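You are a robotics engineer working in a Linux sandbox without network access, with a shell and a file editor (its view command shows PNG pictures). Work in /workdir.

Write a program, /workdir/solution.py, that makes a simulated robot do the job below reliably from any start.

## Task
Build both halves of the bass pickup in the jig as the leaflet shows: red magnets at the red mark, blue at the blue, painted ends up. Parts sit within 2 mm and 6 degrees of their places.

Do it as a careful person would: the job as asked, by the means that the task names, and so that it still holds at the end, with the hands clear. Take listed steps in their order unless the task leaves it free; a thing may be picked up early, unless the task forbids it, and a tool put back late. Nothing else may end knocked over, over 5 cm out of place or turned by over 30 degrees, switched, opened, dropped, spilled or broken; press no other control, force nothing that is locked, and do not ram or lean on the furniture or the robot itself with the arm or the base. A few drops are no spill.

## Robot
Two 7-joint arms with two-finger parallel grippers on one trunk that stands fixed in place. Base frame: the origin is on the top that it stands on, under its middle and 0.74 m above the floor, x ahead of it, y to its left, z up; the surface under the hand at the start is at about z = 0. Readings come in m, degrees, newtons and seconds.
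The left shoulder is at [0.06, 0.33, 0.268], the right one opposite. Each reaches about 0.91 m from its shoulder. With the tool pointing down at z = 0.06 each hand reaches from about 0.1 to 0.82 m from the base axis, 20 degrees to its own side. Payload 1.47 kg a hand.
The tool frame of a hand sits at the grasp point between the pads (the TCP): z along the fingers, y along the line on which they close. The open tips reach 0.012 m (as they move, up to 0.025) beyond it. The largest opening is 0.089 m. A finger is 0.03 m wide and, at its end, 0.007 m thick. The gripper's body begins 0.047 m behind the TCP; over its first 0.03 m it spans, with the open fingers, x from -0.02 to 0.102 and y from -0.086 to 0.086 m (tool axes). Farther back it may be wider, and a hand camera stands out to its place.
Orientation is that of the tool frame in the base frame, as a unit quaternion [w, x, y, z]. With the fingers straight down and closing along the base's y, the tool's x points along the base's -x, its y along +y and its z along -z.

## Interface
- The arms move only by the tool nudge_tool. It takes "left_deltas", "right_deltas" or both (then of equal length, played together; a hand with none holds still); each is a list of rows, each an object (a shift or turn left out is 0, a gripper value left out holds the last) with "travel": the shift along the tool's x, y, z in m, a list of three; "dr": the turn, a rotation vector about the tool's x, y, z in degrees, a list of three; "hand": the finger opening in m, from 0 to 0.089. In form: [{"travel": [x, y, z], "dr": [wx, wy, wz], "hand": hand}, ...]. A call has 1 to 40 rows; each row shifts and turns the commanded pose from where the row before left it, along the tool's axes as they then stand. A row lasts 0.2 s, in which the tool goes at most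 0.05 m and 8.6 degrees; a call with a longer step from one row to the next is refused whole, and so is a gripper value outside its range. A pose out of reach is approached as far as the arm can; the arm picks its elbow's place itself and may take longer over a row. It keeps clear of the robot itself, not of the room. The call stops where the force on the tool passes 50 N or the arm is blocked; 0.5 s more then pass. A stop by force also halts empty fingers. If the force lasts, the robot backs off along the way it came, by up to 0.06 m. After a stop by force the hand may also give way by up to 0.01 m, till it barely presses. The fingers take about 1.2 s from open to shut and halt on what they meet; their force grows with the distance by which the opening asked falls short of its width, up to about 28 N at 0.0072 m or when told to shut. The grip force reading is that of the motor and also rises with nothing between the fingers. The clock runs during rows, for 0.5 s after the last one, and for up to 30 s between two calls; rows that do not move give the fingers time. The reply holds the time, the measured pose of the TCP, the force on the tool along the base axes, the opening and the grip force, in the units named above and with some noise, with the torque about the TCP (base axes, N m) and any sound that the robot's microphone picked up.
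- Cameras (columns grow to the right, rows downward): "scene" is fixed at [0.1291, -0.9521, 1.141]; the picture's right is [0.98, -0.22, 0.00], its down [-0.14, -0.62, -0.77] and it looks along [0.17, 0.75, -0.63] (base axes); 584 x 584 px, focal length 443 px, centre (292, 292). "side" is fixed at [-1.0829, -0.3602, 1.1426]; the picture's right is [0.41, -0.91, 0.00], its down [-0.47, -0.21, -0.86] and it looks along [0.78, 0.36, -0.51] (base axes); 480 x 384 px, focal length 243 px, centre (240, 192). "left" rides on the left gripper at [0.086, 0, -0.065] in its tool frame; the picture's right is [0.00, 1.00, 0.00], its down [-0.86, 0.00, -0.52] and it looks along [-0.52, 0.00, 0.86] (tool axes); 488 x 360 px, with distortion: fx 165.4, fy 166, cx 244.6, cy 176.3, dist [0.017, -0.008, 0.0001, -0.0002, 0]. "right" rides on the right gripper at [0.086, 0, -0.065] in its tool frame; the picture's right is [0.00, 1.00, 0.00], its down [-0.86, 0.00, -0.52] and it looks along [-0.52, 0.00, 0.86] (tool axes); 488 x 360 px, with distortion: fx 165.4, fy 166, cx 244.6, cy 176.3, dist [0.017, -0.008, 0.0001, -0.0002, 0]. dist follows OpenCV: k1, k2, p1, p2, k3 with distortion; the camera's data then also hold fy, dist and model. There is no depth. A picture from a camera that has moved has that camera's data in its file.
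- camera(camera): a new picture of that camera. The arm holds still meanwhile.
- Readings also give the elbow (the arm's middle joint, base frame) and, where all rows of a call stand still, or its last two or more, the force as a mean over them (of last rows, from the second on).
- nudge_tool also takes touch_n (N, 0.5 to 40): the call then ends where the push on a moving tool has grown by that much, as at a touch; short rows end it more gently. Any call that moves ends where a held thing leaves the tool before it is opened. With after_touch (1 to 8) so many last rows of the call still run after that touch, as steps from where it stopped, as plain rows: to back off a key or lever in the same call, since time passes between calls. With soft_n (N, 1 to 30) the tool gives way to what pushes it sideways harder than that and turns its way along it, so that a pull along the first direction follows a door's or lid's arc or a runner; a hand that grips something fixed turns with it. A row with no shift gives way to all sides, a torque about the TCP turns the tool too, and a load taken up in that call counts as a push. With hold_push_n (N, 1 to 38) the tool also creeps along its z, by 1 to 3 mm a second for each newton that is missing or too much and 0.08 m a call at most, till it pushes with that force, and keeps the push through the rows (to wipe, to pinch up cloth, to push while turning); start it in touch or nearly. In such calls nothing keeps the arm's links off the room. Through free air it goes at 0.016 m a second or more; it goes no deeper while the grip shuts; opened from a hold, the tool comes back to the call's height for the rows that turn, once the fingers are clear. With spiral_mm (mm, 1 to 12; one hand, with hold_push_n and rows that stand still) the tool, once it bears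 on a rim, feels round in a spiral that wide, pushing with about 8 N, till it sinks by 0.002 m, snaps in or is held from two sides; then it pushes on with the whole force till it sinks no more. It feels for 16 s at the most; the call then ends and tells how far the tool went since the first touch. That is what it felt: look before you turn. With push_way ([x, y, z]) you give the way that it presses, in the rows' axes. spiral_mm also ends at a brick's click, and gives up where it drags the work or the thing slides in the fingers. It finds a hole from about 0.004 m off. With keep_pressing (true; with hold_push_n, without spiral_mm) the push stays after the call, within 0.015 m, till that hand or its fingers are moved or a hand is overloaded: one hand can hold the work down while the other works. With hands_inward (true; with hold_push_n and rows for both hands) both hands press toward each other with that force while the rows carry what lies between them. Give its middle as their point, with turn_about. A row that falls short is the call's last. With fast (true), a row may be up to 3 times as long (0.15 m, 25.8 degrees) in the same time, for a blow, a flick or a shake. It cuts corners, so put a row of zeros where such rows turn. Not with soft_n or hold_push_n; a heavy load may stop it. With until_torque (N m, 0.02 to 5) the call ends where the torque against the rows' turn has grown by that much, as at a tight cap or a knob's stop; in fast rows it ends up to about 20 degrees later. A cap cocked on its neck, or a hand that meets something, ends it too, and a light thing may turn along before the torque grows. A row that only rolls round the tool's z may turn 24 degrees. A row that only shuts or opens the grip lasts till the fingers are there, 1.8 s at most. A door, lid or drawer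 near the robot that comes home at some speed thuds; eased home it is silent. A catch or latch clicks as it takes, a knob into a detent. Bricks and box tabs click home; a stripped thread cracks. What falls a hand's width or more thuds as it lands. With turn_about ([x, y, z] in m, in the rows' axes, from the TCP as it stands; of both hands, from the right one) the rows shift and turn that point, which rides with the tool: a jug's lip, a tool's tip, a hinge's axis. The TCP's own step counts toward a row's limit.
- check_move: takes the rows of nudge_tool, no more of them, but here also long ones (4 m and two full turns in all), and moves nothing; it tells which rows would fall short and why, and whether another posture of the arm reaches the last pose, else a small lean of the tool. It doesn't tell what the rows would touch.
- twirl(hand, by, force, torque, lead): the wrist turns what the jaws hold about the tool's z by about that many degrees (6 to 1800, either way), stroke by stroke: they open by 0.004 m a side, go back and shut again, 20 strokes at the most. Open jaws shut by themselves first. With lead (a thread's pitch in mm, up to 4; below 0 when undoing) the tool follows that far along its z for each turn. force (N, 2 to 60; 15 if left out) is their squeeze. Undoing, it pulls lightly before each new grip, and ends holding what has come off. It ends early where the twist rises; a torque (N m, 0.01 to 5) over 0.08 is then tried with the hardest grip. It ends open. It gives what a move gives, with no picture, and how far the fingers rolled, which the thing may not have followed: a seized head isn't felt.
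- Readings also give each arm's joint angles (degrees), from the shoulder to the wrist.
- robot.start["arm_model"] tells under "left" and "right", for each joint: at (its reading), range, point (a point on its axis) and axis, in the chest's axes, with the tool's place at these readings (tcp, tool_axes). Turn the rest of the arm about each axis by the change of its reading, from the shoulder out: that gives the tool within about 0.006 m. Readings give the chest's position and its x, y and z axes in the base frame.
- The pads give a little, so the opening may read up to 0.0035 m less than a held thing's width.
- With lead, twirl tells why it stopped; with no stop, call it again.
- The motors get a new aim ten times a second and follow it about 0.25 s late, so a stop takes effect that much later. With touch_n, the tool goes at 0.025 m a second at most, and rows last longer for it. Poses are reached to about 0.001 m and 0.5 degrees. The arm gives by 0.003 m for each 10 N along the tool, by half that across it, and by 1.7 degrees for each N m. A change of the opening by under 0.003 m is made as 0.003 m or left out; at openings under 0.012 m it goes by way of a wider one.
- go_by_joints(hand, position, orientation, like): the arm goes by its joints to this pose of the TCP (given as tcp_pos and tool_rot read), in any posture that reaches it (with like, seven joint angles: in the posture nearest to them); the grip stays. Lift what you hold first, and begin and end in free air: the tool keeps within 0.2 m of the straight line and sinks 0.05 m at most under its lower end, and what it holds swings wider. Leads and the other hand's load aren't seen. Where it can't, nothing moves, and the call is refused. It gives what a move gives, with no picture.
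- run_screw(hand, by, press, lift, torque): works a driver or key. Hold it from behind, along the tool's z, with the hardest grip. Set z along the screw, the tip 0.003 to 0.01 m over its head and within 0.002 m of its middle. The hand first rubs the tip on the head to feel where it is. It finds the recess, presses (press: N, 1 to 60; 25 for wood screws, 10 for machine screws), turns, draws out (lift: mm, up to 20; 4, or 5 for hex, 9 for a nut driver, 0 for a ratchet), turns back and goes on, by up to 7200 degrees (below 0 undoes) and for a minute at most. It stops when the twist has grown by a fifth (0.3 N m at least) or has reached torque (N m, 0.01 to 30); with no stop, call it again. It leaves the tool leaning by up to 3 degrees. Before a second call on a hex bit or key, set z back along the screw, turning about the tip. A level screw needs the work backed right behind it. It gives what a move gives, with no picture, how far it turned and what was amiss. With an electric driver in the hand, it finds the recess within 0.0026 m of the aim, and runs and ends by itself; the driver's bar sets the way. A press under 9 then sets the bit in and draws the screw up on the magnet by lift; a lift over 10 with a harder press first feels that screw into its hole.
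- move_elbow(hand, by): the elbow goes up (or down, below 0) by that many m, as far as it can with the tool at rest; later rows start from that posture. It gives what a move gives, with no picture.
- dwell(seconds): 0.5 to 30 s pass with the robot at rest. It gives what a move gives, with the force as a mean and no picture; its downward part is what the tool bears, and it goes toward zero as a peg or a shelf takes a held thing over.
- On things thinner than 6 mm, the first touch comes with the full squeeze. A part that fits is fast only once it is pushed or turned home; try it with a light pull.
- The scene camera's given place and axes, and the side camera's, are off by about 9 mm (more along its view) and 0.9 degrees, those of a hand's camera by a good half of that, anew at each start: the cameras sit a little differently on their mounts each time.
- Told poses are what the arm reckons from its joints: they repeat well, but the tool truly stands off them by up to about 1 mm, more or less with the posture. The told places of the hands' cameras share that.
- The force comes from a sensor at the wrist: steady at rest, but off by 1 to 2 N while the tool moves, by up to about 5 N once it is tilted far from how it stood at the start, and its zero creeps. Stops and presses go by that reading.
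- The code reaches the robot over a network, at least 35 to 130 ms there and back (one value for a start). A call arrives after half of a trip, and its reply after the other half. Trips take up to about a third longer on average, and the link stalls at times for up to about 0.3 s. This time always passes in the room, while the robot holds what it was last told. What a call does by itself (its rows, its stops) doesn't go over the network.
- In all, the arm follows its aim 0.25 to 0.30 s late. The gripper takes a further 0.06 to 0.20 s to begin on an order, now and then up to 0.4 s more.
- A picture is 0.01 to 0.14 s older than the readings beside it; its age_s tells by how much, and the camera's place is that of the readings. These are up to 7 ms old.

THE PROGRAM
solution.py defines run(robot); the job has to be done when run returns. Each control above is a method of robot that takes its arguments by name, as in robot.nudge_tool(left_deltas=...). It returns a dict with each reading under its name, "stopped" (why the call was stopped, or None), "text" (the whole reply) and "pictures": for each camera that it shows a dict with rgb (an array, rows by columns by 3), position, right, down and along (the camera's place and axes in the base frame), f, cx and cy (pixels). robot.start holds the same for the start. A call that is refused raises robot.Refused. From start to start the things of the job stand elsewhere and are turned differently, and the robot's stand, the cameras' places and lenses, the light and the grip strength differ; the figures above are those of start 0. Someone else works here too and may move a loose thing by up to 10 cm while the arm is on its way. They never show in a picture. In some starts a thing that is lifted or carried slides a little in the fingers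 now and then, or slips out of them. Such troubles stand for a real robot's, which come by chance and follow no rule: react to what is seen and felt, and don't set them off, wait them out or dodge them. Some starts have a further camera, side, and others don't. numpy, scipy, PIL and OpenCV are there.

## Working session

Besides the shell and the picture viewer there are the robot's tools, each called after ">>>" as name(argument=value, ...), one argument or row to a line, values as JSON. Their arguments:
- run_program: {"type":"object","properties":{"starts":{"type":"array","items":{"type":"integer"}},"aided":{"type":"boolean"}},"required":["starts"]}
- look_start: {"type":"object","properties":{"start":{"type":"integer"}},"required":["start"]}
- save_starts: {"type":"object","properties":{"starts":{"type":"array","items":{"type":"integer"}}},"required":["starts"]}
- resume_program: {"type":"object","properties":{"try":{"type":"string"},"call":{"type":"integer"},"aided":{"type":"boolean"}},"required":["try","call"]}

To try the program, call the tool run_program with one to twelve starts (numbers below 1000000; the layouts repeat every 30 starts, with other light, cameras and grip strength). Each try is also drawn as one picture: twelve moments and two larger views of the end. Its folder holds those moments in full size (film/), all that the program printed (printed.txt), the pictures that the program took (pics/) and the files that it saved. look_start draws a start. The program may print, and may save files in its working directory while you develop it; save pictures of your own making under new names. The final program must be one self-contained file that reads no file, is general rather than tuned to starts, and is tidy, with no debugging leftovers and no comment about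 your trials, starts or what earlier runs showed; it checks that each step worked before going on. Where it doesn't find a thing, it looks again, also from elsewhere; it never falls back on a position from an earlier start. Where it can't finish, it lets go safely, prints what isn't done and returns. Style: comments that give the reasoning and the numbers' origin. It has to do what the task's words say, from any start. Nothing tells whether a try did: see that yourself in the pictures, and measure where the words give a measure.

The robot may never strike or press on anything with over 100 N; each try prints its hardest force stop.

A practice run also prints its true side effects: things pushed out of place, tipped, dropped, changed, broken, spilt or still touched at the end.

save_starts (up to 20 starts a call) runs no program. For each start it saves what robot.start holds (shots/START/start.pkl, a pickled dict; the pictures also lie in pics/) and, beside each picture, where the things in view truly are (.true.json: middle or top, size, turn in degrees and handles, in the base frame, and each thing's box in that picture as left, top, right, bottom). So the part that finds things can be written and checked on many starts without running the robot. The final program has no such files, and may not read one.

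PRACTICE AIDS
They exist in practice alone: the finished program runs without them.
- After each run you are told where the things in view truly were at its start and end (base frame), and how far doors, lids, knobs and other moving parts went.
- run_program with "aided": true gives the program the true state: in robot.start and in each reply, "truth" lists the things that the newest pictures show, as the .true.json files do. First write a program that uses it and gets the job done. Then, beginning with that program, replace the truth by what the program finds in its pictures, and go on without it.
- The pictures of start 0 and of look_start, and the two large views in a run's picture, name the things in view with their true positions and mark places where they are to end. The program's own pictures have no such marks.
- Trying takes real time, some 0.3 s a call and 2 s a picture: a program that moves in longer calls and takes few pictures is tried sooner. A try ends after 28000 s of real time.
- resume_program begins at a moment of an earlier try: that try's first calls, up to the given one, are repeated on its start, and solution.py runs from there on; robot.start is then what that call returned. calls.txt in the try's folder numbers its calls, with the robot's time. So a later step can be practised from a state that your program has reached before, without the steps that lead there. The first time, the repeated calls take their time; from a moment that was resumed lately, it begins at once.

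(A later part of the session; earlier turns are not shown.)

```bash
cd /workdir && sed -n 640,1130p solution.py
```

```text
    def __str__(self):
        return name_of(self.part)

    @property
    def lies(self):
        """Whether it is a magnet on its side."""
        return bool(self.kind in COLOURS and self.pose.tilt > 45)

    @property
    def upright(self):
        return not self.lies and self.kind not in TUMBLED


def corners(kind):
    return np.array(list(itertools.product((-0.5, 0.5), (-0.5, 0.5), (-1, 0)))) * SIZE[kind]


class Box:
    """The upright box round a thing, squared up with its longest level side."""

    def __init__(self, kind, pose):
        self.axes = about_z(heading(pose.R[:, np.argmax(np.hypot(*pose.R[:2]) * SIZE[kind])]))
        points = pose(corners(kind)) @ self.axes
        self.low, self.high = points.min(0), points.max(0)
        self.bottom, self.top = self.low[2], self.high[2]

    def distance(self, points):
        """How far points lie beside the box, seen from above; below 0 within it."""
        local = (np.atleast_2d(points) @ self.axes)[:, :2]
        beyond = np.maximum(self.low[:2] - local, local - self.high[:2])
        return np.linalg.norm(beyond.clip(0), axis=1) + beyond.max(1).clip(None, 0)

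    def filling(self):
        """Points all over its underside, 4 mm apart at most."""
        x, y = (np.linspace(a, b, int((b - a) / 0.004) + 2) for a, b in zip(self.low[:2], self.high[:2]))
        return np.array(list(itertools.product(x, y, [self.bottom]))) @ self.axes.T


# --------------------------------------------------------------------------- finding things

def paintedness(rgb, colour):
    """About 0.5 on the paint and below 0.1 on wood, copper, brass and anything grey."""
    r, g, b = np.moveaxis(rgb, -1, 0)
    if colour == "red":
        return (r - g - 1.5 * np.maximum(g - b, 0)) / (r + 15)
    return (b - np.maximum(r, g) / 2 - r / 2) / (b + 15)


def label_pixels(view):
    """The middles of the jig's red and blue labels in a picture, or None."""
    found = {colour: [] for colour in COLOURS}
    # Bluish light tints the brackets beside the blue label, and glare pales both labels.
    for colour, threshold in itertools.product(COLOURS, (0.3, 0.2, 0.4, 0.14)):
        mask = ndimage.binary_closing(paintedness(view.rgb, colour) > threshold, iterations=2)
        blobs = ndimage.label(mask)[0]
        for index in np.flatnonzero(np.bincount(blobs.ravel()) > 60)[1:]:
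            points = view.on_level(np.argwhere(blobs == index)[:, ::-1], JIG_TOP)[:, :2] / MM
            middle, sides, _ = cv2.minAreaRect(points.astype(np.float32))
            # Before the camera is calibrated, sizes may be off by a fifth.
            if np.allclose(sorted(sides, reverse=True), np.divide(MARK_SIZE, MM), rtol=0.2, atol=2):
                found[colour].append(np.r_[np.multiply(middle, MM), JIG_TOP])
    apart = np.linalg.norm(MARK["red"] - MARK["blue"])
    for pair in itertools.product(*found.values()):
        if abs(np.linalg.norm(pair[0] - pair[1]) / apart - 1) < 0.2:
            return view.project(np.array(pair))
    return None


def jig_in(view):
    """The jig's rough pose from one picture, or None."""
    pixels = label_pixels(view)
    if pixels is None:
        return None
    red, blue = view.on_level(pixels, JIG_TOP)
    return Pose((red + blue) / 2, about_z(heading(blue - red) - heading(MARK["blue"])))


def calibrate_on(views, jig):
    """Solve for the jig's pose and the camera's mount from pictures at several turns of
    the hand: first by the labels' middles, then by their edges."""
    sightings = [(view, label_pixels(view)) for view in views]
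    loose = leeway(20, 20, 0, 0, 0, 5)

    def misfit(state):
        marks = jig.varied(state[:6] * loose[:6])(list(MARK.values()))
        return np.concatenate([state, *((view.project(marks, state[6:] * MOUNT_LEEWAY) - pixels).ravel()
                                        for view, pixels in sightings if pixels is not None)])

    state = least_squares(misfit, np.zeros(12), loss="soft_l1", f_scale=2).x
    views[0].arm.mount = state[6:] * MOUNT_LEEWAY
    return fit(views, flat_shape("jig"), jig.varied(state[:6] * loose[:6]), loose,
               (6, 4, 3, 2, 1.5, 1.5), calibrate=True)


def nearest_views(views, point, count=3):
    """The views that see a point from closest by. They are all of one arm, since the two
    arms' readings differ by a millimetre or two."""
    views = sorted(views, key=lambda view: (not view.sees(np.array([point]))[0],
                                            np.linalg.norm(view.told.p - point)))
    return [view for view in views if view.arm is views[0].arm][:count]


def colour_at(views, points):
    """The median colour at some points, in the first of the views that sees half of them."""
    for view in views:
        seen = view.sees(points)
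        if seen.mean() >= 0.5:
            return np.median(view.sample(view.project(points[seen])), axis=0)
    return np.zeros(3)


class EdgeMap:
    """The edges in all views, laid on one level of the bench and sorted by direction.
    What really lies at that level adds up from view to view; the rest is smeared out."""

    CELL, SECTORS = 2 * MM, 8

    def __init__(self, views, z):
        eyes = np.array([view.told.p[:2] for view in views])
        self.z, self.corner = z, eyes.min(0) - 0.2
        x, y = (np.arange(a, b, self.CELL) for a, b in zip(self.corner, eyes.max(0) + 0.2))
        grid = np.stack(np.meshgrid(x, y, [z], indexing="ij"), -1)[:, :, 0]
        total, weights = 0, 1e-3
        for view in views:
            picture = view.sample(view.project(grid))
            dx, dy = (cv2.Sobel(picture, -1, *order) / 8 for order in ((0, 1), (1, 0)))
            slopes = np.array([np.linalg.norm(dx * np.cos(a) + dy * np.sin(a), axis=2)
                               for a in np.arange(self.SECTORS) * np.pi / self.SECTORS])
            slopes = np.maximum(slopes - np.roll(slopes, self.SECTORS // 2, axis=0), 0)
            slopes = ndimage.maximum_filter(slopes, (1, 2, 2))
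            way = view.told.p - grid
            weight = ndimage.binary_erosion(view.sees(grid), iterations=2) * (
                way[..., 2] / np.linalg.norm(way, axis=2)) ** 4      # steep views are the sharp ones
            total, weights = total + slopes / (slopes + 8) * weight, weights + weight
        self.strength = (total / np.maximum(weights, 0.1)).astype(np.float32)

    def oblongs(self, outline, count):
        """The poses at which a rectangle's outline lies best."""
        side = np.round(np.array([heading(np.cross(t, UP) * np.sign(np.cross(t, UP) @ p))
                                  for p, t in zip(outline[:, :3], outline[:, 3:6])])) % 360
        pad = int(np.linalg.norm(outline[:, :2], axis=1).max() / self.CELL) + 2
        padded = np.pad(self.strength, ((0, 0), (pad, pad), (pad, pad)))
        rows, columns = self.strength.shape[1:]
        best, best_yaw = np.zeros((2, rows, columns), np.float32)
        for yaw in np.arange(0, 180, np.degrees(1.2 / pad)):
            sides = []
            for facing in np.unique(side):
                points = outline[side == facing, :3]
                points = points[np.linspace(0, len(points) - 1, 8).astype(int)] @ about_z(yaw).T
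                plane = padded[round((facing + yaw) / 180 * self.SECTORS) % self.SECTORS]
                sides.append(sum(plane[i:i + rows, j:j + columns] for i, j in
                                 np.round(points[:, :2] / self.CELL).astype(int) + pad) / 8)
            score = (sum(sides) / 4 + np.minimum.reduce(sides)) / 2    # all four sides have to show
            best_yaw[score > best] = yaw
            best = np.maximum(best, score)
        peaks = np.argwhere((best == ndimage.maximum_filter(best, 7)) & (best > 0.2))
        poses = []
        for i, j in sorted(peaks, key=lambda peak: -best[tuple(peak)])[:count]:
            poses.append(Pose([*(self.corner + (np.array([i, j]) - 0.5) * self.CELL), self.z], about_z(best_yaw[i, j])))
        return poses


def bench_picture(view, z, cell=MM):
    """The steep part of a view as a map of the level z: its points, colours and what is seen."""
    steps = np.arange(-1, 1, cell / (view.told.p[2] - z)) * (view.told.p[2] - z) * 1.1
    grid = np.stack(np.meshgrid(view.told.p[0] + steps, view.told.p[1] + steps, [z]), -1)[:, :, 0]
    return grid, view.sample(view.project(grid)), view.sees(grid)


def spots(image, radius, threshold):
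    """Indices of the round bright spots in an image: where it curves down in every direction."""
    xx, xy, yy = (ndimage.gaussian_filter(image, 0.6 * radius, order) * (0.6 * radius) ** 2
                  for order in ((2, 0), (1, 1), (0, 2)))
    roundness = -(xx + yy) / 2 - np.hypot((xx - yy) / 2, xy)
    return np.argwhere((roundness == ndimage.maximum_filter(roundness, 5)) & (roundness > threshold))


def hole_rows(view):
    """Rows of four evenly spaced dark holes: the pixels of each row's middle and of its ends."""
    grid, colours, seen = bench_picture(view, 0.02)
    holes = np.array([grid[i, j] for i, j in spots(-np.log(colours.mean(2).clip(0) + 10), 4, 0.04)
                      if seen[i, j]]).reshape(-1, 3)
    rows = []
    for a, b in itertools.combinations(holes, 2):
        if 0.027 < np.linalg.norm(b - a) < 0.045:       # 36 mm, seen at a slant or at another level
            inner = [np.linalg.norm(holes - (a + (b - a) * t), axis=1).min() for t in (1 / 3, 2 / 3)]
            if max(inner) < 2 * MM:
                rows.append(view.project(np.array([(a + b) / 2, a, b])))
    return rows


def paint_spots(view, colour, jig):
    """The pixels of lone spots of paint as large as a magnet's end. The lettering breaks
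    the jig's label up into such spots, so the label is left out."""
    grid, colours, seen = bench_picture(view, JIG_TOP)
    seen &= (abs(jig.inv()(grid) - MARK[colour])[..., :2] > np.divide(MARK_SIZE, 2) + 2 * MM).any(-1)
    paint = paintedness(colours.clip(0), colour)
    ring = np.round(arc(0 * UP, 9, ANY)[:, :2]).astype(int)
    found = []
    for i, j in spots(np.maximum(paint, -0.1), 4, 0.03):
        around = paint[tuple(np.clip(ring + [i, j], 0, len(paint) - 1).T)]
        # A quarter of the ring round it may touch the paint of its neighbours.
        if seen[i, j] and paint[i, j] > 0.12 and np.sort(around)[-5] < 0.5 * paint[i, j]:
            found.append(view.project(grid[i, j])[None])
    return found


def triangulate(views, sightings):
    """Points on the bench that two or more views agree on. `sightings` holds for each view a
    list of pixel arrays, whose first pixel counts. Yields each point and who saw it."""
    rays = [(view, pixels, view.camera().p, unit(view.rays(pixels[0])[0]))
            for view, seen in zip(views, sightings) for pixels in seen]
    squashes = [np.eye(3) - np.outer(ray[3], ray[3]) for ray in rays]

    def meet(group):
        point = np.linalg.solve(sum(squashes[i] for i in group),
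                                sum(squashes[i] @ rays[i][2] for i in group))
        return point, max(np.linalg.norm(squashes[i] @ (point - rays[i][2])) for i in group)

    groups = []
    for pair in itertools.combinations(range(len(rays)), 2):
        a, b = (rays[i] for i in pair)
        if a[0] is not b[0] and a[3] @ b[3] < 0.97:      # rays under 14 degrees apart tell no height
            point, miss = meet(pair)
            if miss < 1.5 * MM and -0.003 < point[2] < 0.057:
                group = [i for i, ray in enumerate(rays)
                         if np.linalg.norm(squashes[i] @ (point - ray[2])) < 3 * MM]
                groups.append((-len({rays[i][0] for i in group}), miss, group))
    taken = set()
    for _, _, group in sorted(groups):
        if taken.isdisjoint(group):
            taken.update(group)
            yield meet(group)[0], [rays[i][:2] for i in group]


def best_fit(views, shape, guesses, loose):
    """The best of the fits from several first guesses; a nearly perfect one ends the search."""
    poses = []
    for guess in guesses:
        poses.append(fit(views, shape, guess, loose))
        if poses[-1].match > 0.93:
            break
    return max(poses, key=lambda pose: pose.match)


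def around(pose, spread=3 * MM):
    """First guesses that together catch a thing within 5 mm of a pose."""
    return [pose.shifted([x * spread, y * spread, 0]) for x in (0, -1, 1) for y in (0, -1, 1)]


def fit_flat(views, kind, guess):
    """A plate, coil or cover lies level, unless it fits clearly better leaning on an edge."""
    shape, level = loose_shape(kind), guess.levelled()
    pose = best_fit(views, shape, around(level), leeway(3, 3, 2, 0, 0, 4))
    if pose.match > 0.93:
        return pose
    wide = SIZE[kind][1] > SIZE[kind][2]        # on its edge, a part would sooner tip over than lean sideways
    leans = [level.varied(np.radians([0, 0, 0, *lean, 0])) for lean in [(18, 0), (-18, 0)] * wide + [(0, 12), (0, -12)]]
    leaning = best_fit(views, shape, [guess, *leans], leeway(2, 2, 2, 12 * wide, 12, 4))
    return leaning if leaning.match > pose.match + 0.1 else pose


def distinct(things, apart, least):
    """Of things found twice, the better match counts."""
    kept = []
    for thing in sorted(things, key=lambda thing: -thing.pose.match):
        if thing.pose.match > least and all(np.hypot(*(thing.pose.p - other.pose.p)[:2]) > apart for other in kept):
            kept.append(thing)
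    return kept


def brass(r, g, b):
    return (b < 0.5 * g) & (g > 0.66 * r)


def copper(r, g, b):
    return (b < 0.6 * g) & (g < 0.66 * r)


def cream(r, g, b):
    """Less yellow than the wood, and tinted neither like the jig nor like its labels."""
    return 0.72 * g < b < 1.03 * g and 0.85 * g < r < 1.15 * g


MATERIAL = {"plate": brass, "coil": copper, "cover": cream}


def kind_by_colour(view, pose):
    """What a top face is made of. A highlight may whiten much of a plate's brass; a coil is
    much darker than the bench, a cover brighter."""
    points = pose([[x, y, 0] for x in np.linspace(-0.024, 0.024, 9) for y in (-0.008, 0.008)])
    if np.mean(brass(*view.sample(view.project(points)).T) & view.sees(points)) > 0.3:
        return "plate"
    return "cover" if colour_at([view], points).mean() > 0.8 * np.median(view.rgb) else "coil"


def find_holed(views, kind):
    """Upright coils or covers."""
    things = []
    for middle, seers in triangulate(views, [hole_rows(view) for view in views]):
        view, pixels = min(seers, key=lambda seer: np.linalg.norm(seer[0].told.p - middle))
        a, b = view.on_level(pixels[1:], middle[2])
        guess = Pose(middle, about_z(heading(b - a)))
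        if kind_by_colour(view, guess) == kind:
            things.append(Thing(kind, fit_flat(nearest_views(views, middle), kind, guess)))
    return things


def find_faces(views, kind):
    """Parts that show no holes on top, by their outline and colour. They may lie on the bench,
    on the board, on the jig (where the plates' risers end, too) or on another part."""
    things = []
    for floor in (0, 0.009, 0.017, 0.026):
        for guess in EdgeMap(views, floor + SIZE[kind][2]).oblongs(OUTLINE[kind], 20):
            thing, close = Thing(kind, guess), nearest_views(views, guess.p)
            face = guess(np.array([[x, y, 0] for x in (-0.35, -0.1, 0.1, 0.35) for y in (-0.2, 0, 0.2)]) * SIZE[kind])
            # A highlight may whiten the face in one view, but not in all.
            if any(MATERIAL[thing.part](*colour_at([view], face)) for view in close):
                thing.pose = fit_flat(close, kind, guess)
                if kind == "plate" or (thing.pose.match > 0.72 and thing.pose.seen > 0.8):
                    things.append(thing)
                if "on edge" in kind:       # the side of an upright part can pass for so plain a strip
                    thing.pose.match *= 0.8
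    return things


def find_parts(views, part, count, is_loose):
    """Plates, coils or covers, however they lie. Tumbled ones are slow to find, and are
    looked for only if fewer than `count` upright ones are plain to see."""
    def counts(thing):      # the holes in an upturned cover's floor make it an upright one sunk into the bench
        return is_loose(thing) and thing.pose.p[2] > SIZE[thing.kind][2] - 3 * MM

    things = find_faces(views, part) if part == "plate" else find_holed(views, part)
    things = distinct(filter(counts, things), 0.02, 0.45)
    if sum(thing.pose.match > 0.88 for thing in things) < count:
        things += [thing for kind in TUMBLED if TUMBLED[kind] == part for thing in find_faces(views, kind)]
    return distinct(filter(counts, things), 0.02, 0.45)


def find_stand(views):
    """The magnets' stand: an oblong of its size that is browner and darker than the bench."""
    for guess in EdgeMap(views, SIZE["stand"][2]).oblongs(OUTLINE["stand"], 6):
        close = nearest_views(views, guess.p)
        r, g, b = colour_at(close, guess(STAND_HOLES * [1, 0.3, 1]))
        if r > 1.1 * g and g > b and g < 0.85 * colour_at(close, guess(OUTLINE["stand"][:, :3] * 1.25))[1]:
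            pose = fit(close, flat_shape("stand"), guess, leeway(3, 3, 2, 0, 0, 3))
            if pose.match > 0.5:
                return pose.at_height(SIZE["stand"][2])
    return None


def lying(cap, direction):
    """A magnet that lies with its paint at `cap`, pointing along a heading; its x points up."""
    axes = about_z(direction) @ about_y(90) @ about_z(180)
    return Pose(cap - axes @ CAP, axes)


def fit_lying(views, colour, cap):
    """The steel lies where a stripe beside the paint differs from both of its sides."""
    stripe = np.array([[[0, y, -d] for d in np.linspace(0.008, 0.018, 6)] for y in (0, 0.0062, -0.0062)])

    def contrast(pose):
        middle, left, right = np.concatenate([view.sample(view.project(pose(stripe))) for view in views], 1)
        return np.minimum(*(np.linalg.norm(middle - side, axis=1) for side in (left, right))).mean()

    guess = max((lying(cap, direction) for direction in range(0, 360, 6)), key=contrast)
    return fit(views, magnet_shape(colour, True), guess, leeway(0, 1.5, 1.5, 6, swell=BLEED), (2.5, 1.5, 1.5))


def find_magnets(views, colour, jig, floor_under):
    """A survey's heights are good to 3 mm. That tells a magnet that stands (paint 17 mm above
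    its floor) from one that lies (4 mm) and from those printed on the leaflet."""
    things = []
    for cap, seers in triangulate(views, [paint_spots(view, colour, jig) for view in views]):
        close = nearest_views([view for view, _ in seers], cap)
        pose = fit(close, magnet_shape(colour), Pose(cap - CAP), leeway(2, 2, 2, swell=BLEED), (2, 1.5, 1.5))
        r, g, _ = colour_at(close, arc(cap * [1, 1, 0] + UP * BOARD_TOP, 0.012, ANY)[:, :3])
        floor = max(floor_under(pose.p), BOARD_TOP if g > 1.3 * r else 0)      # the board is green
        height = pose(CAP)[2] - floor
        if -0.003 < height < 0.011:
            things.append(Thing(colour, fit_lying(close, colour, np.r_[cap[:2], floor + MAGNET_RADIUS])))
        elif 0.011 <= height < 0.023:
            match, pose = pose.match, pose.at_height(floor + MAGNET_LENGTH)
            pose.match = match
            things.append(Thing(colour, pose))
    return distinct(things, 0.005, 0.35)


# --------------------------------------------------------------------------- ways to hold things

# How far the finger tips go below a thing's top. On a plate they pass its underside by 2 mm;
# on a magnet they leave 11 mm free, of which 6 go into the coil before it is let go.
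DEPTH = {"plate": 0.004, "coil": 0.010, **dict.fromkeys(["cover", *COLOURS, *TUMBLED], 0.009)}
FINGER_EDGE = 0.015     # half a finger's width
AT_EDGE = 0.0105        # this far from a finger's middle, a magnet is flush with its edge
OVER_EDGE = 0.0125      # held this far out, a magnet may touch a wall and the fingers still pass


class Grip:
    """`held` is the thing's pose in the tool, `width` what the jaws span, `room` their gap on
    either side before they shut. `drawback` counts against it when grips are compared.
    A grip `to_pass` leaves the other hand room to take the thing over."""

    def __init__(self, held, width, room, drawback):
        self.held, self.width, self.drawback, self.to_pass = held, width, drawback, False
        self.opening = width + 2 * room
        # What the fingers sweep as they shut; they thicken from 7 mm by 1 mm in 9.
        self.fingers = np.array([[x, side * y, tip_reach(width) - up]
                                 for x in np.linspace(-FINGER_EDGE, FINGER_EDGE, 7) for side in (1, -1)
                                 for up in (0.001, 0.008, 0.016, 0.028)
                                 for y in np.linspace(width / 2 + MM, self.opening / 2 + 0.007 + up / 9, 3)])


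def from_above(kind, along=0.0, room=0.005, drawback=0.0, endwise=False, lean=0):
    """A grip on an upright thing, which sits `along` toward the camera's side of the fingers.
    With a `lean` above 0 that side goes down, and the wrist goes with it."""
    width = SIZE[kind][0 if endwise else 1]
    axes = about_y(lean) @ pointing_down(90 * endwise).T
    return Grip(Pose([along, 0, tip_reach(width) - DEPTH[kind]], axes), width, room, drawback + abs(lean) / 4)


def on_its_side(direction, along, room=0.005, drawback=0.0, lean=0):
    """A grip on a lying magnet. The tips aim 1.5 mm below its underside, to stop on the floor."""
    width = MAGNET_LENGTH if direction % 180 else 2 * MAGNET_RADIUS
    axes = about_y(lean) @ about_z(direction) @ about_y(90)
    lowest = np.sign(lean) * FINGER_EDGE
    middle = [lowest, 0, tip_reach(width)] + about_y(lean) @ [along - lowest, 0, -MAGNET_RADIUS - 1.5 * MM]
    return Grip(Pose(middle + axes[:, 2] * MAGNET_LENGTH / 2, axes), width, room, drawback + abs(lean) / 4)


def on_its_end(colour, lean, room=0.005, drawback=0.0):
    """A grip on an upright magnet's top that leaves it in the camera's view."""
    return from_above(colour, AT_EDGE - DEPTH[colour] * np.tan(np.radians(lean)), room, drawback, lean=lean)


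def grips_for(thing, to_slot, floor):
    """A lean takes the wrist away from an arm's column. It spoils the view and the hold, so
    steep ones, and any on a coil or cover, only serve to fetch a thing to a spare place."""
    kind, grips = thing.kind, []
    leans = () if to_slot else (15, -15, 27, -27)
    for room, tight in ((0.005, 0), (0.0025, 2)):
        if to_slot and not thing.upright:       # a magnet's painted end stands 12 mm clear of the fingers
            grips += [on_its_side(0, 0.017, room, tight) if thing.lies else from_above(kind, 0, room + MM, tight, True)]
            grips[-1].to_pass = True
            continue
        if thing.lies:
            for direction, odd in ((0, 0), (90, 1), (180, 0)):
                grips += [on_its_side(direction, along, room, tight + odd) for along in (0, OVER_EDGE, -OVER_EDGE)]
                grips += [on_its_side(direction, np.sign(lean) * OVER_EDGE, room, tight + odd, lean) for lean in leans]
        elif kind in COLOURS:
            grips += [on_its_end(kind, lean, room, tight) for lean in (0, 12, 24)]
            grips += [from_above(kind, along, room, tight + odd)        # the fingers hide those at the far edge
                      for along, odd in ((0, 1), (-AT_EDGE, 3), (OVER_EDGE, 3), (-OVER_EDGE, 6))]
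            grips += [from_above(kind, AT_EDGE + MM, room, tight + 3, lean=12)]
        elif kind == "plate":
            grips += [from_above(kind, np.sign(lean) * FINGER_EDGE, room, tight, lean=lean) for lean in leans or (15, -15)]
        else:
            grips += [from_above(kind, np.sign(lean) * AT_EDGE, room + MM, tight + 4 * endwise, endwise, lean)
                      for lean in leans for endwise in (False, True)]
        # Off its riser, level tips ride up over a plate; only leaning ones bite, with their corners.
        if thing.part in HOLE_RADIUS or (kind == "plate" and thing.pose.p[2] - max(floor, BOARD_TOP) > 0.006):
            grips += [from_above(kind, along, room + MM, tight + odd, endwise)
                      for along, endwise, odd in ((0, False, 0), (0.012, False, 1), (-0.012, False, 2), (0, True, 4))]
    return grips


def clearance(points, boxes):
    """The least gap between some points and the boxes that stand higher than they are."""
    return min(box.distance(points[points[:, 2] < box.top]).min(initial=1.0) for box in boxes) if boxes else 1.0


# The corners of the gripper's body and of its camera, and the camera's underside with 5 mm to spare.
HAND = np.array([[0.102, 0, -0.047], [0.102, 0, -0.09], *([x, y, -0.047] for x in (-0.02, 0.02) for y in (-0.07, 0.07))])
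CAMERA = np.array([[x, y, -0.042] for x in np.linspace(0.06, 0.102, 6) for y in np.linspace(-0.03, 0.03, 7)])


def strain(arm, tool):
    """How awkward a tool pose is for an arm: 0 is easy, 10 is at the limit."""
    def excess(value, scale):
        return (max(value, 0) / scale) ** 2

    # By check_move, the wrist gets from 0.17 to 0.72 m from its own column and to within 0.13 m
    # of the other one; the hand's corners get to within 0.09 m of either.
    reach, to_other = (np.linalg.norm(tool.backed(WRIST).p[:2] - arm.column * [1, side]) for side in (1, -1))
    hand = tool(HAND)
    to_columns = min(np.linalg.norm(hand[:, :2] - arm.column * [1, side], axis=1).min() for side in (1, -1))
    if not 0.18 < reach < 0.71 or to_other < 0.14 or to_columns < 0.09 or abs(arm.roll(tool)) > ROLL_LIMIT:
        return np.inf
    # The leaflet stands right behind the work and leans back by 0.73 m for each m of height.
    toward_leaflet = (hand[:, 0] - 0.73 * hand[:, 2]).max()
```

```bash
cd /workdir && sed -n 1130,1480p solution.py
```

```text
    toward_leaflet = (hand[:, 0] - 0.73 * hand[:, 2]).max()
    return (excess(0.23 - reach, 0.015) + excess(reach - 0.66, 0.02) + excess(0.18 - to_other, 0.013)
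            + excess(0.125 - to_columns, 0.012) + excess(toward_leaflet - 0.37, 0.02)
            + excess(0.05 - hand[:, 2].min(), 0.008) + excess(abs(arm.roll(tool)) - 160, 7))


class Plan:
    def __init__(self, cost, arm, thing, grip, pose):
        self.cost, self.arm, self.thing, self.grip, self.pose = cost, arm, thing, grip, pose


# --------------------------------------------------------------------------- the bench

# For each kind: how high its top ends above the jig; how far above that it first meets a
# rim (the brackets, the coil's face, the magnets' ends); and how far above it is let go.
TOP = {"plate": 0.002, "coil": 0.018, "cover": 0.020, "red": 0.022, "blue": 0.022}
RIM = {"plate": 0.005, "coil": 0.003, "cover": 0.016, "red": 0.016, "blue": 0.016}
LET_GO = {"plate": 0.002, "coil": 0.0, "cover": 0.0, "red": 0.010, "blue": 0.010}
SPARE_SPOTS = ([0.045, 0.035, 0], [-0.045, -0.035, 0])      # the jig's two bare quarters


class Slot:
    """A part's place. It is `tried` once a part was held over it, and `buried` once the next
    layer is on, which both hides the part and keeps it there."""

    def __init__(self, kind, half, hole=np.zeros(3)):
        self.kind, self.half, self.hole = kind, half, hole
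        self.filled = self.tried = self.buried = False

    def __str__(self):
        return f"a {name_of(self.kind)} at the {self.half} mark"


class Bench:
    """What is known to stand where, and which hand and grip suit a move best."""

    def __init__(self, arms):
        self.arms, self.jig, self.stand, self.loose = arms, None, None, []
        self.coils = {half: Pose(NEST[half]) for half in COLOURS}      # where they sit in their nests
        self.failed = []        # arms and tool poses that did not work out
        self.ghosts = []        # where a close look did not find what a survey had
        # The leaflet's order: plates, coils, red magnets, blue magnets, covers.
        self.slots = [*(Slot(kind, half) for kind in ("plate", "coil") for half in COLOURS),
                      *(Slot(half, half, hole) for half in COLOURS for hole in HOLES),
                      *(Slot("cover", half) for half in COLOURS)]

    def place_of(self, slot):
        """A slot in the jig's frame. Magnets and covers follow the coil, which has some play."""
        base = Pose(NEST[slot.half]) if slot.kind == "plate" else self.coils[slot.half]
        return base @ Pose(slot.hole + UP * TOP[slot.kind])

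    def open_holes(self, half):
        return [slot.hole for slot in self.slots if slot.kind == half and not slot.filled]

    def missing(self):
        return [slot for slot in self.slots if not slot.filled]

    def seated(self):
        return [Thing(slot.kind, self.jig @ self.place_of(slot)) for slot in self.slots if slot.filled]

    def is_loose(self, thing):
        """Whether a find is more than another sight of a part that is in its place."""
        apart = 0.025 if thing.kind in TUMBLED else 0.006
        return all(np.linalg.norm(other.pose.p - thing.pose.p) > apart
                   for other in self.seated() if other.kind == thing.part)

    def fill(self, slot):
        slot.filled = True
        for earlier in self.slots[:self.slots.index(slot)]:
            earlier.buried |= earlier.half == slot.half and earlier.kind != slot.kind

    def fixtures(self):
        boxes = [Box("jig", self.jig), *([Box("stand", self.stand)] if self.stand else [])]
        boxes += [Box("bracket", self.jig @ Pose(nest + end)) for nest in NEST.values() for end in BRACKETS]
        return boxes + [Box(thing.kind, thing.pose) for thing in self.seated()]

    def floor_under(self, point):
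        """The height of what a magnet at this point would rest on."""
        holes = [(self.stand(STAND_HOLES), STAND_HOLE_FLOOR)] if self.stand else []
        holes += [(self.jig(self.coils[half](HOLES)), JIG_TOP + TOP["plate"]) for half in COLOURS
                  if any(slot.filled for slot in self.slots if (slot.kind, slot.half) == ("coil", half))]
        for places, floor in holes:
            if np.linalg.norm((places - point)[:, :2], axis=1).min() < MAGNET_RADIUS and point[2] < floor + 0.024:
                return floor
        return max([0, *(box.top for box in self.fixtures() if box.distance(point)[0] < MM and box.top < point[2])])

    def others(self, thing):
        return [Box(other.kind, other.pose) for other in self.loose if other is not thing]

    def turnings(self, thing):
        """The poses that are the same to a thing's shape; a magnet's start square to the nearest wall."""
        if thing.kind in COLOURS and not thing.lies:
            wall = min(self.fixtures(), key=lambda box: abs(box.distance(thing.pose.p)[0]))
            return [Pose(thing.pose.p, wall.axes).spun(degrees) for degrees in range(0, 360, 15)]
        return [thing.pose] if thing.lies else [thing.pose, thing.pose.spun(180)]

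    def vacant(self, thing, poses):
        """Those of the poses at which nothing loose lies in the thing's way."""
        others = self.others(thing)
        return [pose for pose in poses if clearance(Box(thing.kind, pose).filling() + UP * MM, others) > MM]

    def ways_in(self, thing, slot):
        """The poses at which a thing can be let go in a slot."""
        place = self.jig @ self.place_of(slot)
        return [pose.raised(LET_GO[slot.kind]) for pose in self.vacant(thing, [place, place.spun(180)])]

    def spare_places(self, thing):
        poses = []
        for spot in SPARE_SPOTS:
            for degrees in range(0, 360, 30 if thing.kind in COLOURS else 180):
                if thing.lies:
                    cap = about_z(degrees)[:, 0] * MAGNET_LENGTH / 3 + UP * MAGNET_RADIUS
                    poses.append(self.jig @ lying(spot + cap, degrees))
                else:
                    poses.append(self.jig @ Pose(spot + UP * SIZE[thing.kind][2], about_z(degrees)))
        return self.vacant(thing, poses)

    def easiest(self, arm, grip, thing, poses):
        """The least cost at which a hand holds a thing at one of several poses, and that pose."""
        def effort(tool):
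            repeats = sum(who is arm and np.linalg.norm(tool.p - failed.p) < 0.008 and angle_between(tool, failed) < 18
                          for who, failed in self.failed)
            return strain(arm, tool) + angle_between(arm.aim, tool) / 300 + 8 * repeats

        others, fixtures, best = self.others(thing), self.fixtures(), (np.inf, None)
        tools = [pose @ grip.held.inv() for pose in poses]
        for cost, pose, tool in sorted(zip(map(effort, tools), poses, tools), key=lambda entry: entry[0]):
            if cost < best[0]:
                points = tool(np.vstack([grip.fingers, CAMERA]))        # the floor merely stops the tips
                points[:, 2] = np.maximum(points[:, 2], Box(thing.kind, pose).bottom + 1.5 * MM)
                # A survey is good to 2 mm, and landing on a fixture does no harm.
                loose, fixed = clearance(points, others) / MM, clearance(points, fixtures) / MM
                cost += max(5 - min(loose, fixed), 0) ** 2 / 2 if loose > 0 and fixed > -2 else np.inf
                if cost < best[0] and arm.can_descend_to(tool):
                    best = cost, pose
        return best

    def taking_grip(self, arm, thing, slot):
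        """The least cost at which a hand that is passed a part puts it in, and its grip."""
        kind = thing.part
        grips = [on_its_end(kind, lean) for lean in (0, 12)] if kind in COLOURS else [from_above(kind, room=0.006)]
        targets = self.ways_in(thing, slot)
        return min(((self.easiest(arm, grip, thing, targets)[0] + grip.drawback, grip) for grip in grips),
                   key=lambda entry: entry[0])

    def plans(self, thing, slot, busy):
        """Each way to bring a thing to a slot or, without a slot, to a spare place."""
        targets = self.ways_in(thing, slot) if slot else self.spare_places(thing)
        grips = grips_for(thing, slot, self.floor_under(thing.pose.p + UP * 0.004))
        for (arm, other), grip in itertools.product(itertools.permutations(self.arms), grips):
            cost, pose = self.easiest(arm, grip, thing, self.turnings(thing))
            if pose is not None:
                placing = self.taking_grip(other, thing, slot) if grip.to_pass else self.easiest(arm, grip, thing, targets)
                cost += placing[0] + grip.drawback + (arm is not busy) + 3 * (1 - thing.pose.match)
                if cost < np.inf:
                    yield Plan(cost, arm, thing, grip, pose)

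    def best_plan(self, slot, busy):
        """The easiest move that fills a slot. If there is none, or only a poor one, a move
        that sets something aside (once): what lies on the nest, else a part or its neighbour."""
        def near(point):
            return [thing for thing in self.loose if Box(thing.kind, thing.pose).distance(point)[0] < 0.035]

        parts = [thing for thing in self.loose if thing.part == slot.kind]
        if not parts:
            raise Setback(f"nothing was found for {slot}")
        direct = [plan for thing in parts for plan in self.plans(thing, slot, busy)]
        best = min(direct, key=lambda plan: plan.cost, default=None)
        if best and best.cost < 25:
            return best, slot
        for things in (near(self.jig(NEST[slot.half])), parts, [t for part in parts for t in near(part.pose.p)]):
            movable = [thing for thing in things
                       if np.linalg.norm((self.jig(SPARE_SPOTS) - thing.pose.p)[:, :2], axis=1).min() > 0.015]
            aside = min((plan for thing in movable for plan in self.plans(thing, None, busy)),
                        key=lambda plan: plan.cost, default=None)
            if aside and (not best or aside.cost < best.cost - 10):
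                return aside, None
        if not best:
            raise Setback(f"no hand can get at the part for {slot}")
        return best, slot


# --------------------------------------------------------------------------- the job

HOVER = 0.048       # finger tips at this height clear everything on the bench
STATIONS = {"left": (0.02, 0.155, 0.29, 0.425), "right": (-0.115, -0.25, -0.385, -0.52)}
SWEEPS = ((0.285, 0.0), (0.23, 0.04), (0.31, -0.04))    # the camera's x and a sideways shift, by turns
PATIENCE = 20       # setbacks in all
# Where to try next, in mm along the tool's x and y, if a part lands on a rim. The holes and
# nests catch 0.7 mm; the arm scatters by half of that, and the camera is least sure along x.
SEARCH = ((0, 0), (0, 0), (1, 0), (-1, 0), (0, 0.8), (0, -0.8), (2, 0), (-2, 0))


def survey_pose(arm, x, y):
    """Leaning by 15 degrees, the camera looks nearly straight down from 0.245 m and takes in
    a strip 0.3 m deep. The fingers stay above the clutter at the bench's ends. Out there the
    hand turns outward, which keeps its last joint off the limit."""
    yaw = arm.outward * max(arm.outward * heading([x, y] - arm.column) + 20, 0)
    axes = pointing_down(yaw) @ about_y(15)
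    return Pose([x, y, 0] - axes @ arm.eye, axes).at_height(0.16)


def looking_at(point, yaw, z):
    """A pose from which the camera sees a point clear of the fingers."""
    axes = pointing_down(yaw)
    return Pose(point - axes[:, 0] * 0.03, axes).at_height(z)


class Job:
    def __init__(self, robot):
        self.arms = [Arm(robot, side) for side in ("left", "right")]
        self.bench = Bench(self.arms)
        self.busy = self.arms[0]        # the arm that is at work; the other one waits aside
        self.load = self.grip = None    # what it holds, and how
        self.sweeps = self.fumbles = 0

    # ---- taking turns

    def other(self, arm):
        return self.arms[arm is self.arms[0]]

    def park(self, arm):
        """Turned outward and back, an arm leaves the other one most room at its column."""
        if arm.aim.p[0] > -0.2:
            arm.go(Pose([-0.27, 0.7 * arm.outward, 0.3], pointing_down(-110 * arm.outward)))

    def use(self, arm):
        self.park(self.other(arm))
        self.busy = arm

    @contextlib.contextmanager
    def trying(self, arm, tool):
        """If the work at a tool pose fails, another one is preferred next time. Slips come by chance."""
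        try:
            yield
        except Setback as setback:
            if not isinstance(setback, Slip):
                self.bench.failed.append((arm, tool))
            raise

    # ---- looking

    def sweep(self):
        """Pictures along the whole bench, from other places each time."""
        x, shift = SWEEPS[self.sweeps % len(SWEEPS)]
        self.sweeps += 1
        views = []
        for arm, order in ((self.busy, 1), (self.other(self.busy), -1)):
            self.use(arm)
            for y in STATIONS[arm.side][::order]:
                arm.go(survey_pose(arm, x, y + shift), hand=OPEN)
                views.append(arm.look())
        return views

    def calibrate(self, arm, survey):
        """The cameras sit up to a centimetre off their told places. Seen from three sides and
        heights, the jig's labels tell by how much; seen from far aside, also the camera's roll."""
        self.use(arm)
        views = [view for view in survey if view.arm is arm and label_pixels(view) is not None]
        for yaw, z in ((0, 0.08), (90 * arm.outward, 0.07), (180, 0.10)):
            poses = [looking_at(self.bench.jig.p, yaw + swing, z) for swing in (0, 30, -30)]
            arm.go(min(poses, key=lambda pose: (not arm.can_descend_to(pose), max(strain(arm, pose), 3))), hand=OPEN)
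            views.append(arm.look())
        jig = calibrate_on(views, self.bench.jig)
        if jig.match < 0.8:
            arm.mount = np.zeros(6)
            raise Setback(f"the {arm.side} camera could not be calibrated")
        self.bench.jig, arm.calibrated = jig, True

    def find_jig(self, views):
        guesses = [guess for guess in map(jig_in, views) if guess]
        for guess in guesses + [self.bench.jig] * bool(self.bench.jig):
            seated = [Thing(slot.kind, guess @ self.bench.place_of(slot)) for slot in self.bench.slots if slot.filled]
            close = [view.past(seated, 2 * MM) for view in nearest_views(views, guess.p)]
            pose = best_fit(close, flat_shape("jig"), around(guess), leeway(4, 4, 2, 0, 0, 3))
            if pose.match > 0.6 or not close[0].arm.calibrated:
                self.bench.jig = (pose if close[0].arm.calibrated else guess).at_height(JIG_TOP)
                return
        raise Setback("the jig is not in sight")

    def sight_jig(self, views):
        """The jig in close pictures. What is measured against it in the same pictures is
        free of the errors in the arm's readings."""
        views = [view.past(self.bench.seated(), 2 * MM) for view in views]
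        jig = best_fit(views, flat_shape("jig"), around(self.bench.jig), leeway(3, 3, 1, 0.3, 0.3, 2))
        if jig.match < 0.6 or jig.seen < 0.12:
            raise Setback("the jig is not where it was")
        self.bench.jig = jig.levelled().at_height(JIG_TOP)
        return jig

    def sight_coil(self, views, jig, half):
        """Follow a coil within the play of its nest."""
        bench, top = self.bench, UP * TOP["coil"]
        coil = fit(views, flat_shape("coil", bench.open_holes(half)), jig @ bench.coils[half].shifted(top),
                   leeway(0.7, 0.7, 0.2, 0, 0, 1), (2.5, 1.5, 1.5))
        if coil.match > 0.5:
            bench.coils[half] = (jig.inv() @ coil).levelled().at_height(0)

    def take_stock(self):
        """Find the jig, the stand and every part that is not in its place yet."""
        bench, views = self.bench, self.sweep()
        self.find_jig(views)
        for arm in (self.busy, self.other(self.busy)):
            if not arm.calibrated:
                self.calibrate(arm, views)
        self.audit()
        wanted = [slot.kind for slot in bench.missing()]
        found = [thing for part in ("plate", "coil", "cover") if part in wanted
                 for thing in find_parts(views, part, wanted.count(part), bench.is_loose)]
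        bench.stand = find_stand(views) or bench.stand
        coils = [Box(thing.kind, thing.pose) for thing in found + bench.seated() if thing.part == "coil"]
        for colour in set(wanted) & set(COLOURS):       # a glint on a coil's copper can pass for red paint
            found += [thing for thing in find_magnets(views, colour, bench.jig, bench.floor_under)
                      if bench.is_loose(thing) and clearance(thing.pose([CAP]), coils) > 1.5 * MM]
        # A cover that sits askew on its coil shows no dark holes; it is looked for there.
        for slot in bench.slots:
            if slot.kind == "cover" and slot.tried and not slot.filled:
                found.append(Thing("cover", bench.jig @ bench.place_of(slot)))
                found[-1].pose.match = 0.45
        for thing in found:
            thing.pose.match -= 0.35 * sum(np.linalg.norm(thing.pose.p - ghost) < 0.008 for ghost in bench.ghosts)
        # There are no spare parts, so of each kind only the likeliest count.
        bench.loose = [thing for part in dict.fromkeys(wanted) for thing in distinct(
            [thing for thing in found if thing.part == part], 0.005, 0)[:wanted.count(part)]]

    def is_seated(self, views, jig, slot):
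        """Whether pictures show the slot's part in its place, well within 2 mm and 6 degrees."""
        bench = self.bench
        if slot.kind in COLOURS:
            want = jig @ bench.place_of(slot)
            pose = fit(views, magnet_shape(slot.kind), want, leeway(1, 1, swell=BLEED), (2.5, 1.5, 1.5))
        else:
            want = jig @ Pose(NEST[slot.half] + UP * TOP[slot.kind])
            holes = bench.open_holes(slot.half) if slot.kind == "coil" else ()
            pose = best_fit(views, flat_shape(slot.kind, holes), around(want, 1.5 * MM), leeway(1.5, 1.5, 1.5, 3, 3, 3))
        off = want.inv() @ pose
        lift = abs(off.R[2, :2] * SIZE[slot.kind][:2]).max()        # an end or side on a bracket stands 3 mm high
        good = convinces(slot.kind, pose) and abs(off.p).max() < 1.6 * MM and lift < 2.2 * MM and abs(off.yaw) < 4
        # An empty nest has much the same outline as a plate.
        good = good and (slot.kind in COLOURS or any(kind_by_colour(view, want) == slot.kind for view in views))
        if good and slot.kind == "coil":
            self.sight_coil(views, jig, slot.half)
        return good

    def audit(self):
        """Look at each half again, to see which of its topmost parts are in their places."""
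        for half in COLOURS:
            slots = [slot for slot in self.bench.slots if slot.half == half and slot.tried and not slot.buried]
            doubtful = slots
            # Seen along the row, a magnet that stands on the coil would pass for one in the next hole.
            poses = [looking_at(self.bench.jig(NEST[half]), self.bench.jig.yaw + yaw, 0.085) for yaw in (50, 130, 230, 310)]
```

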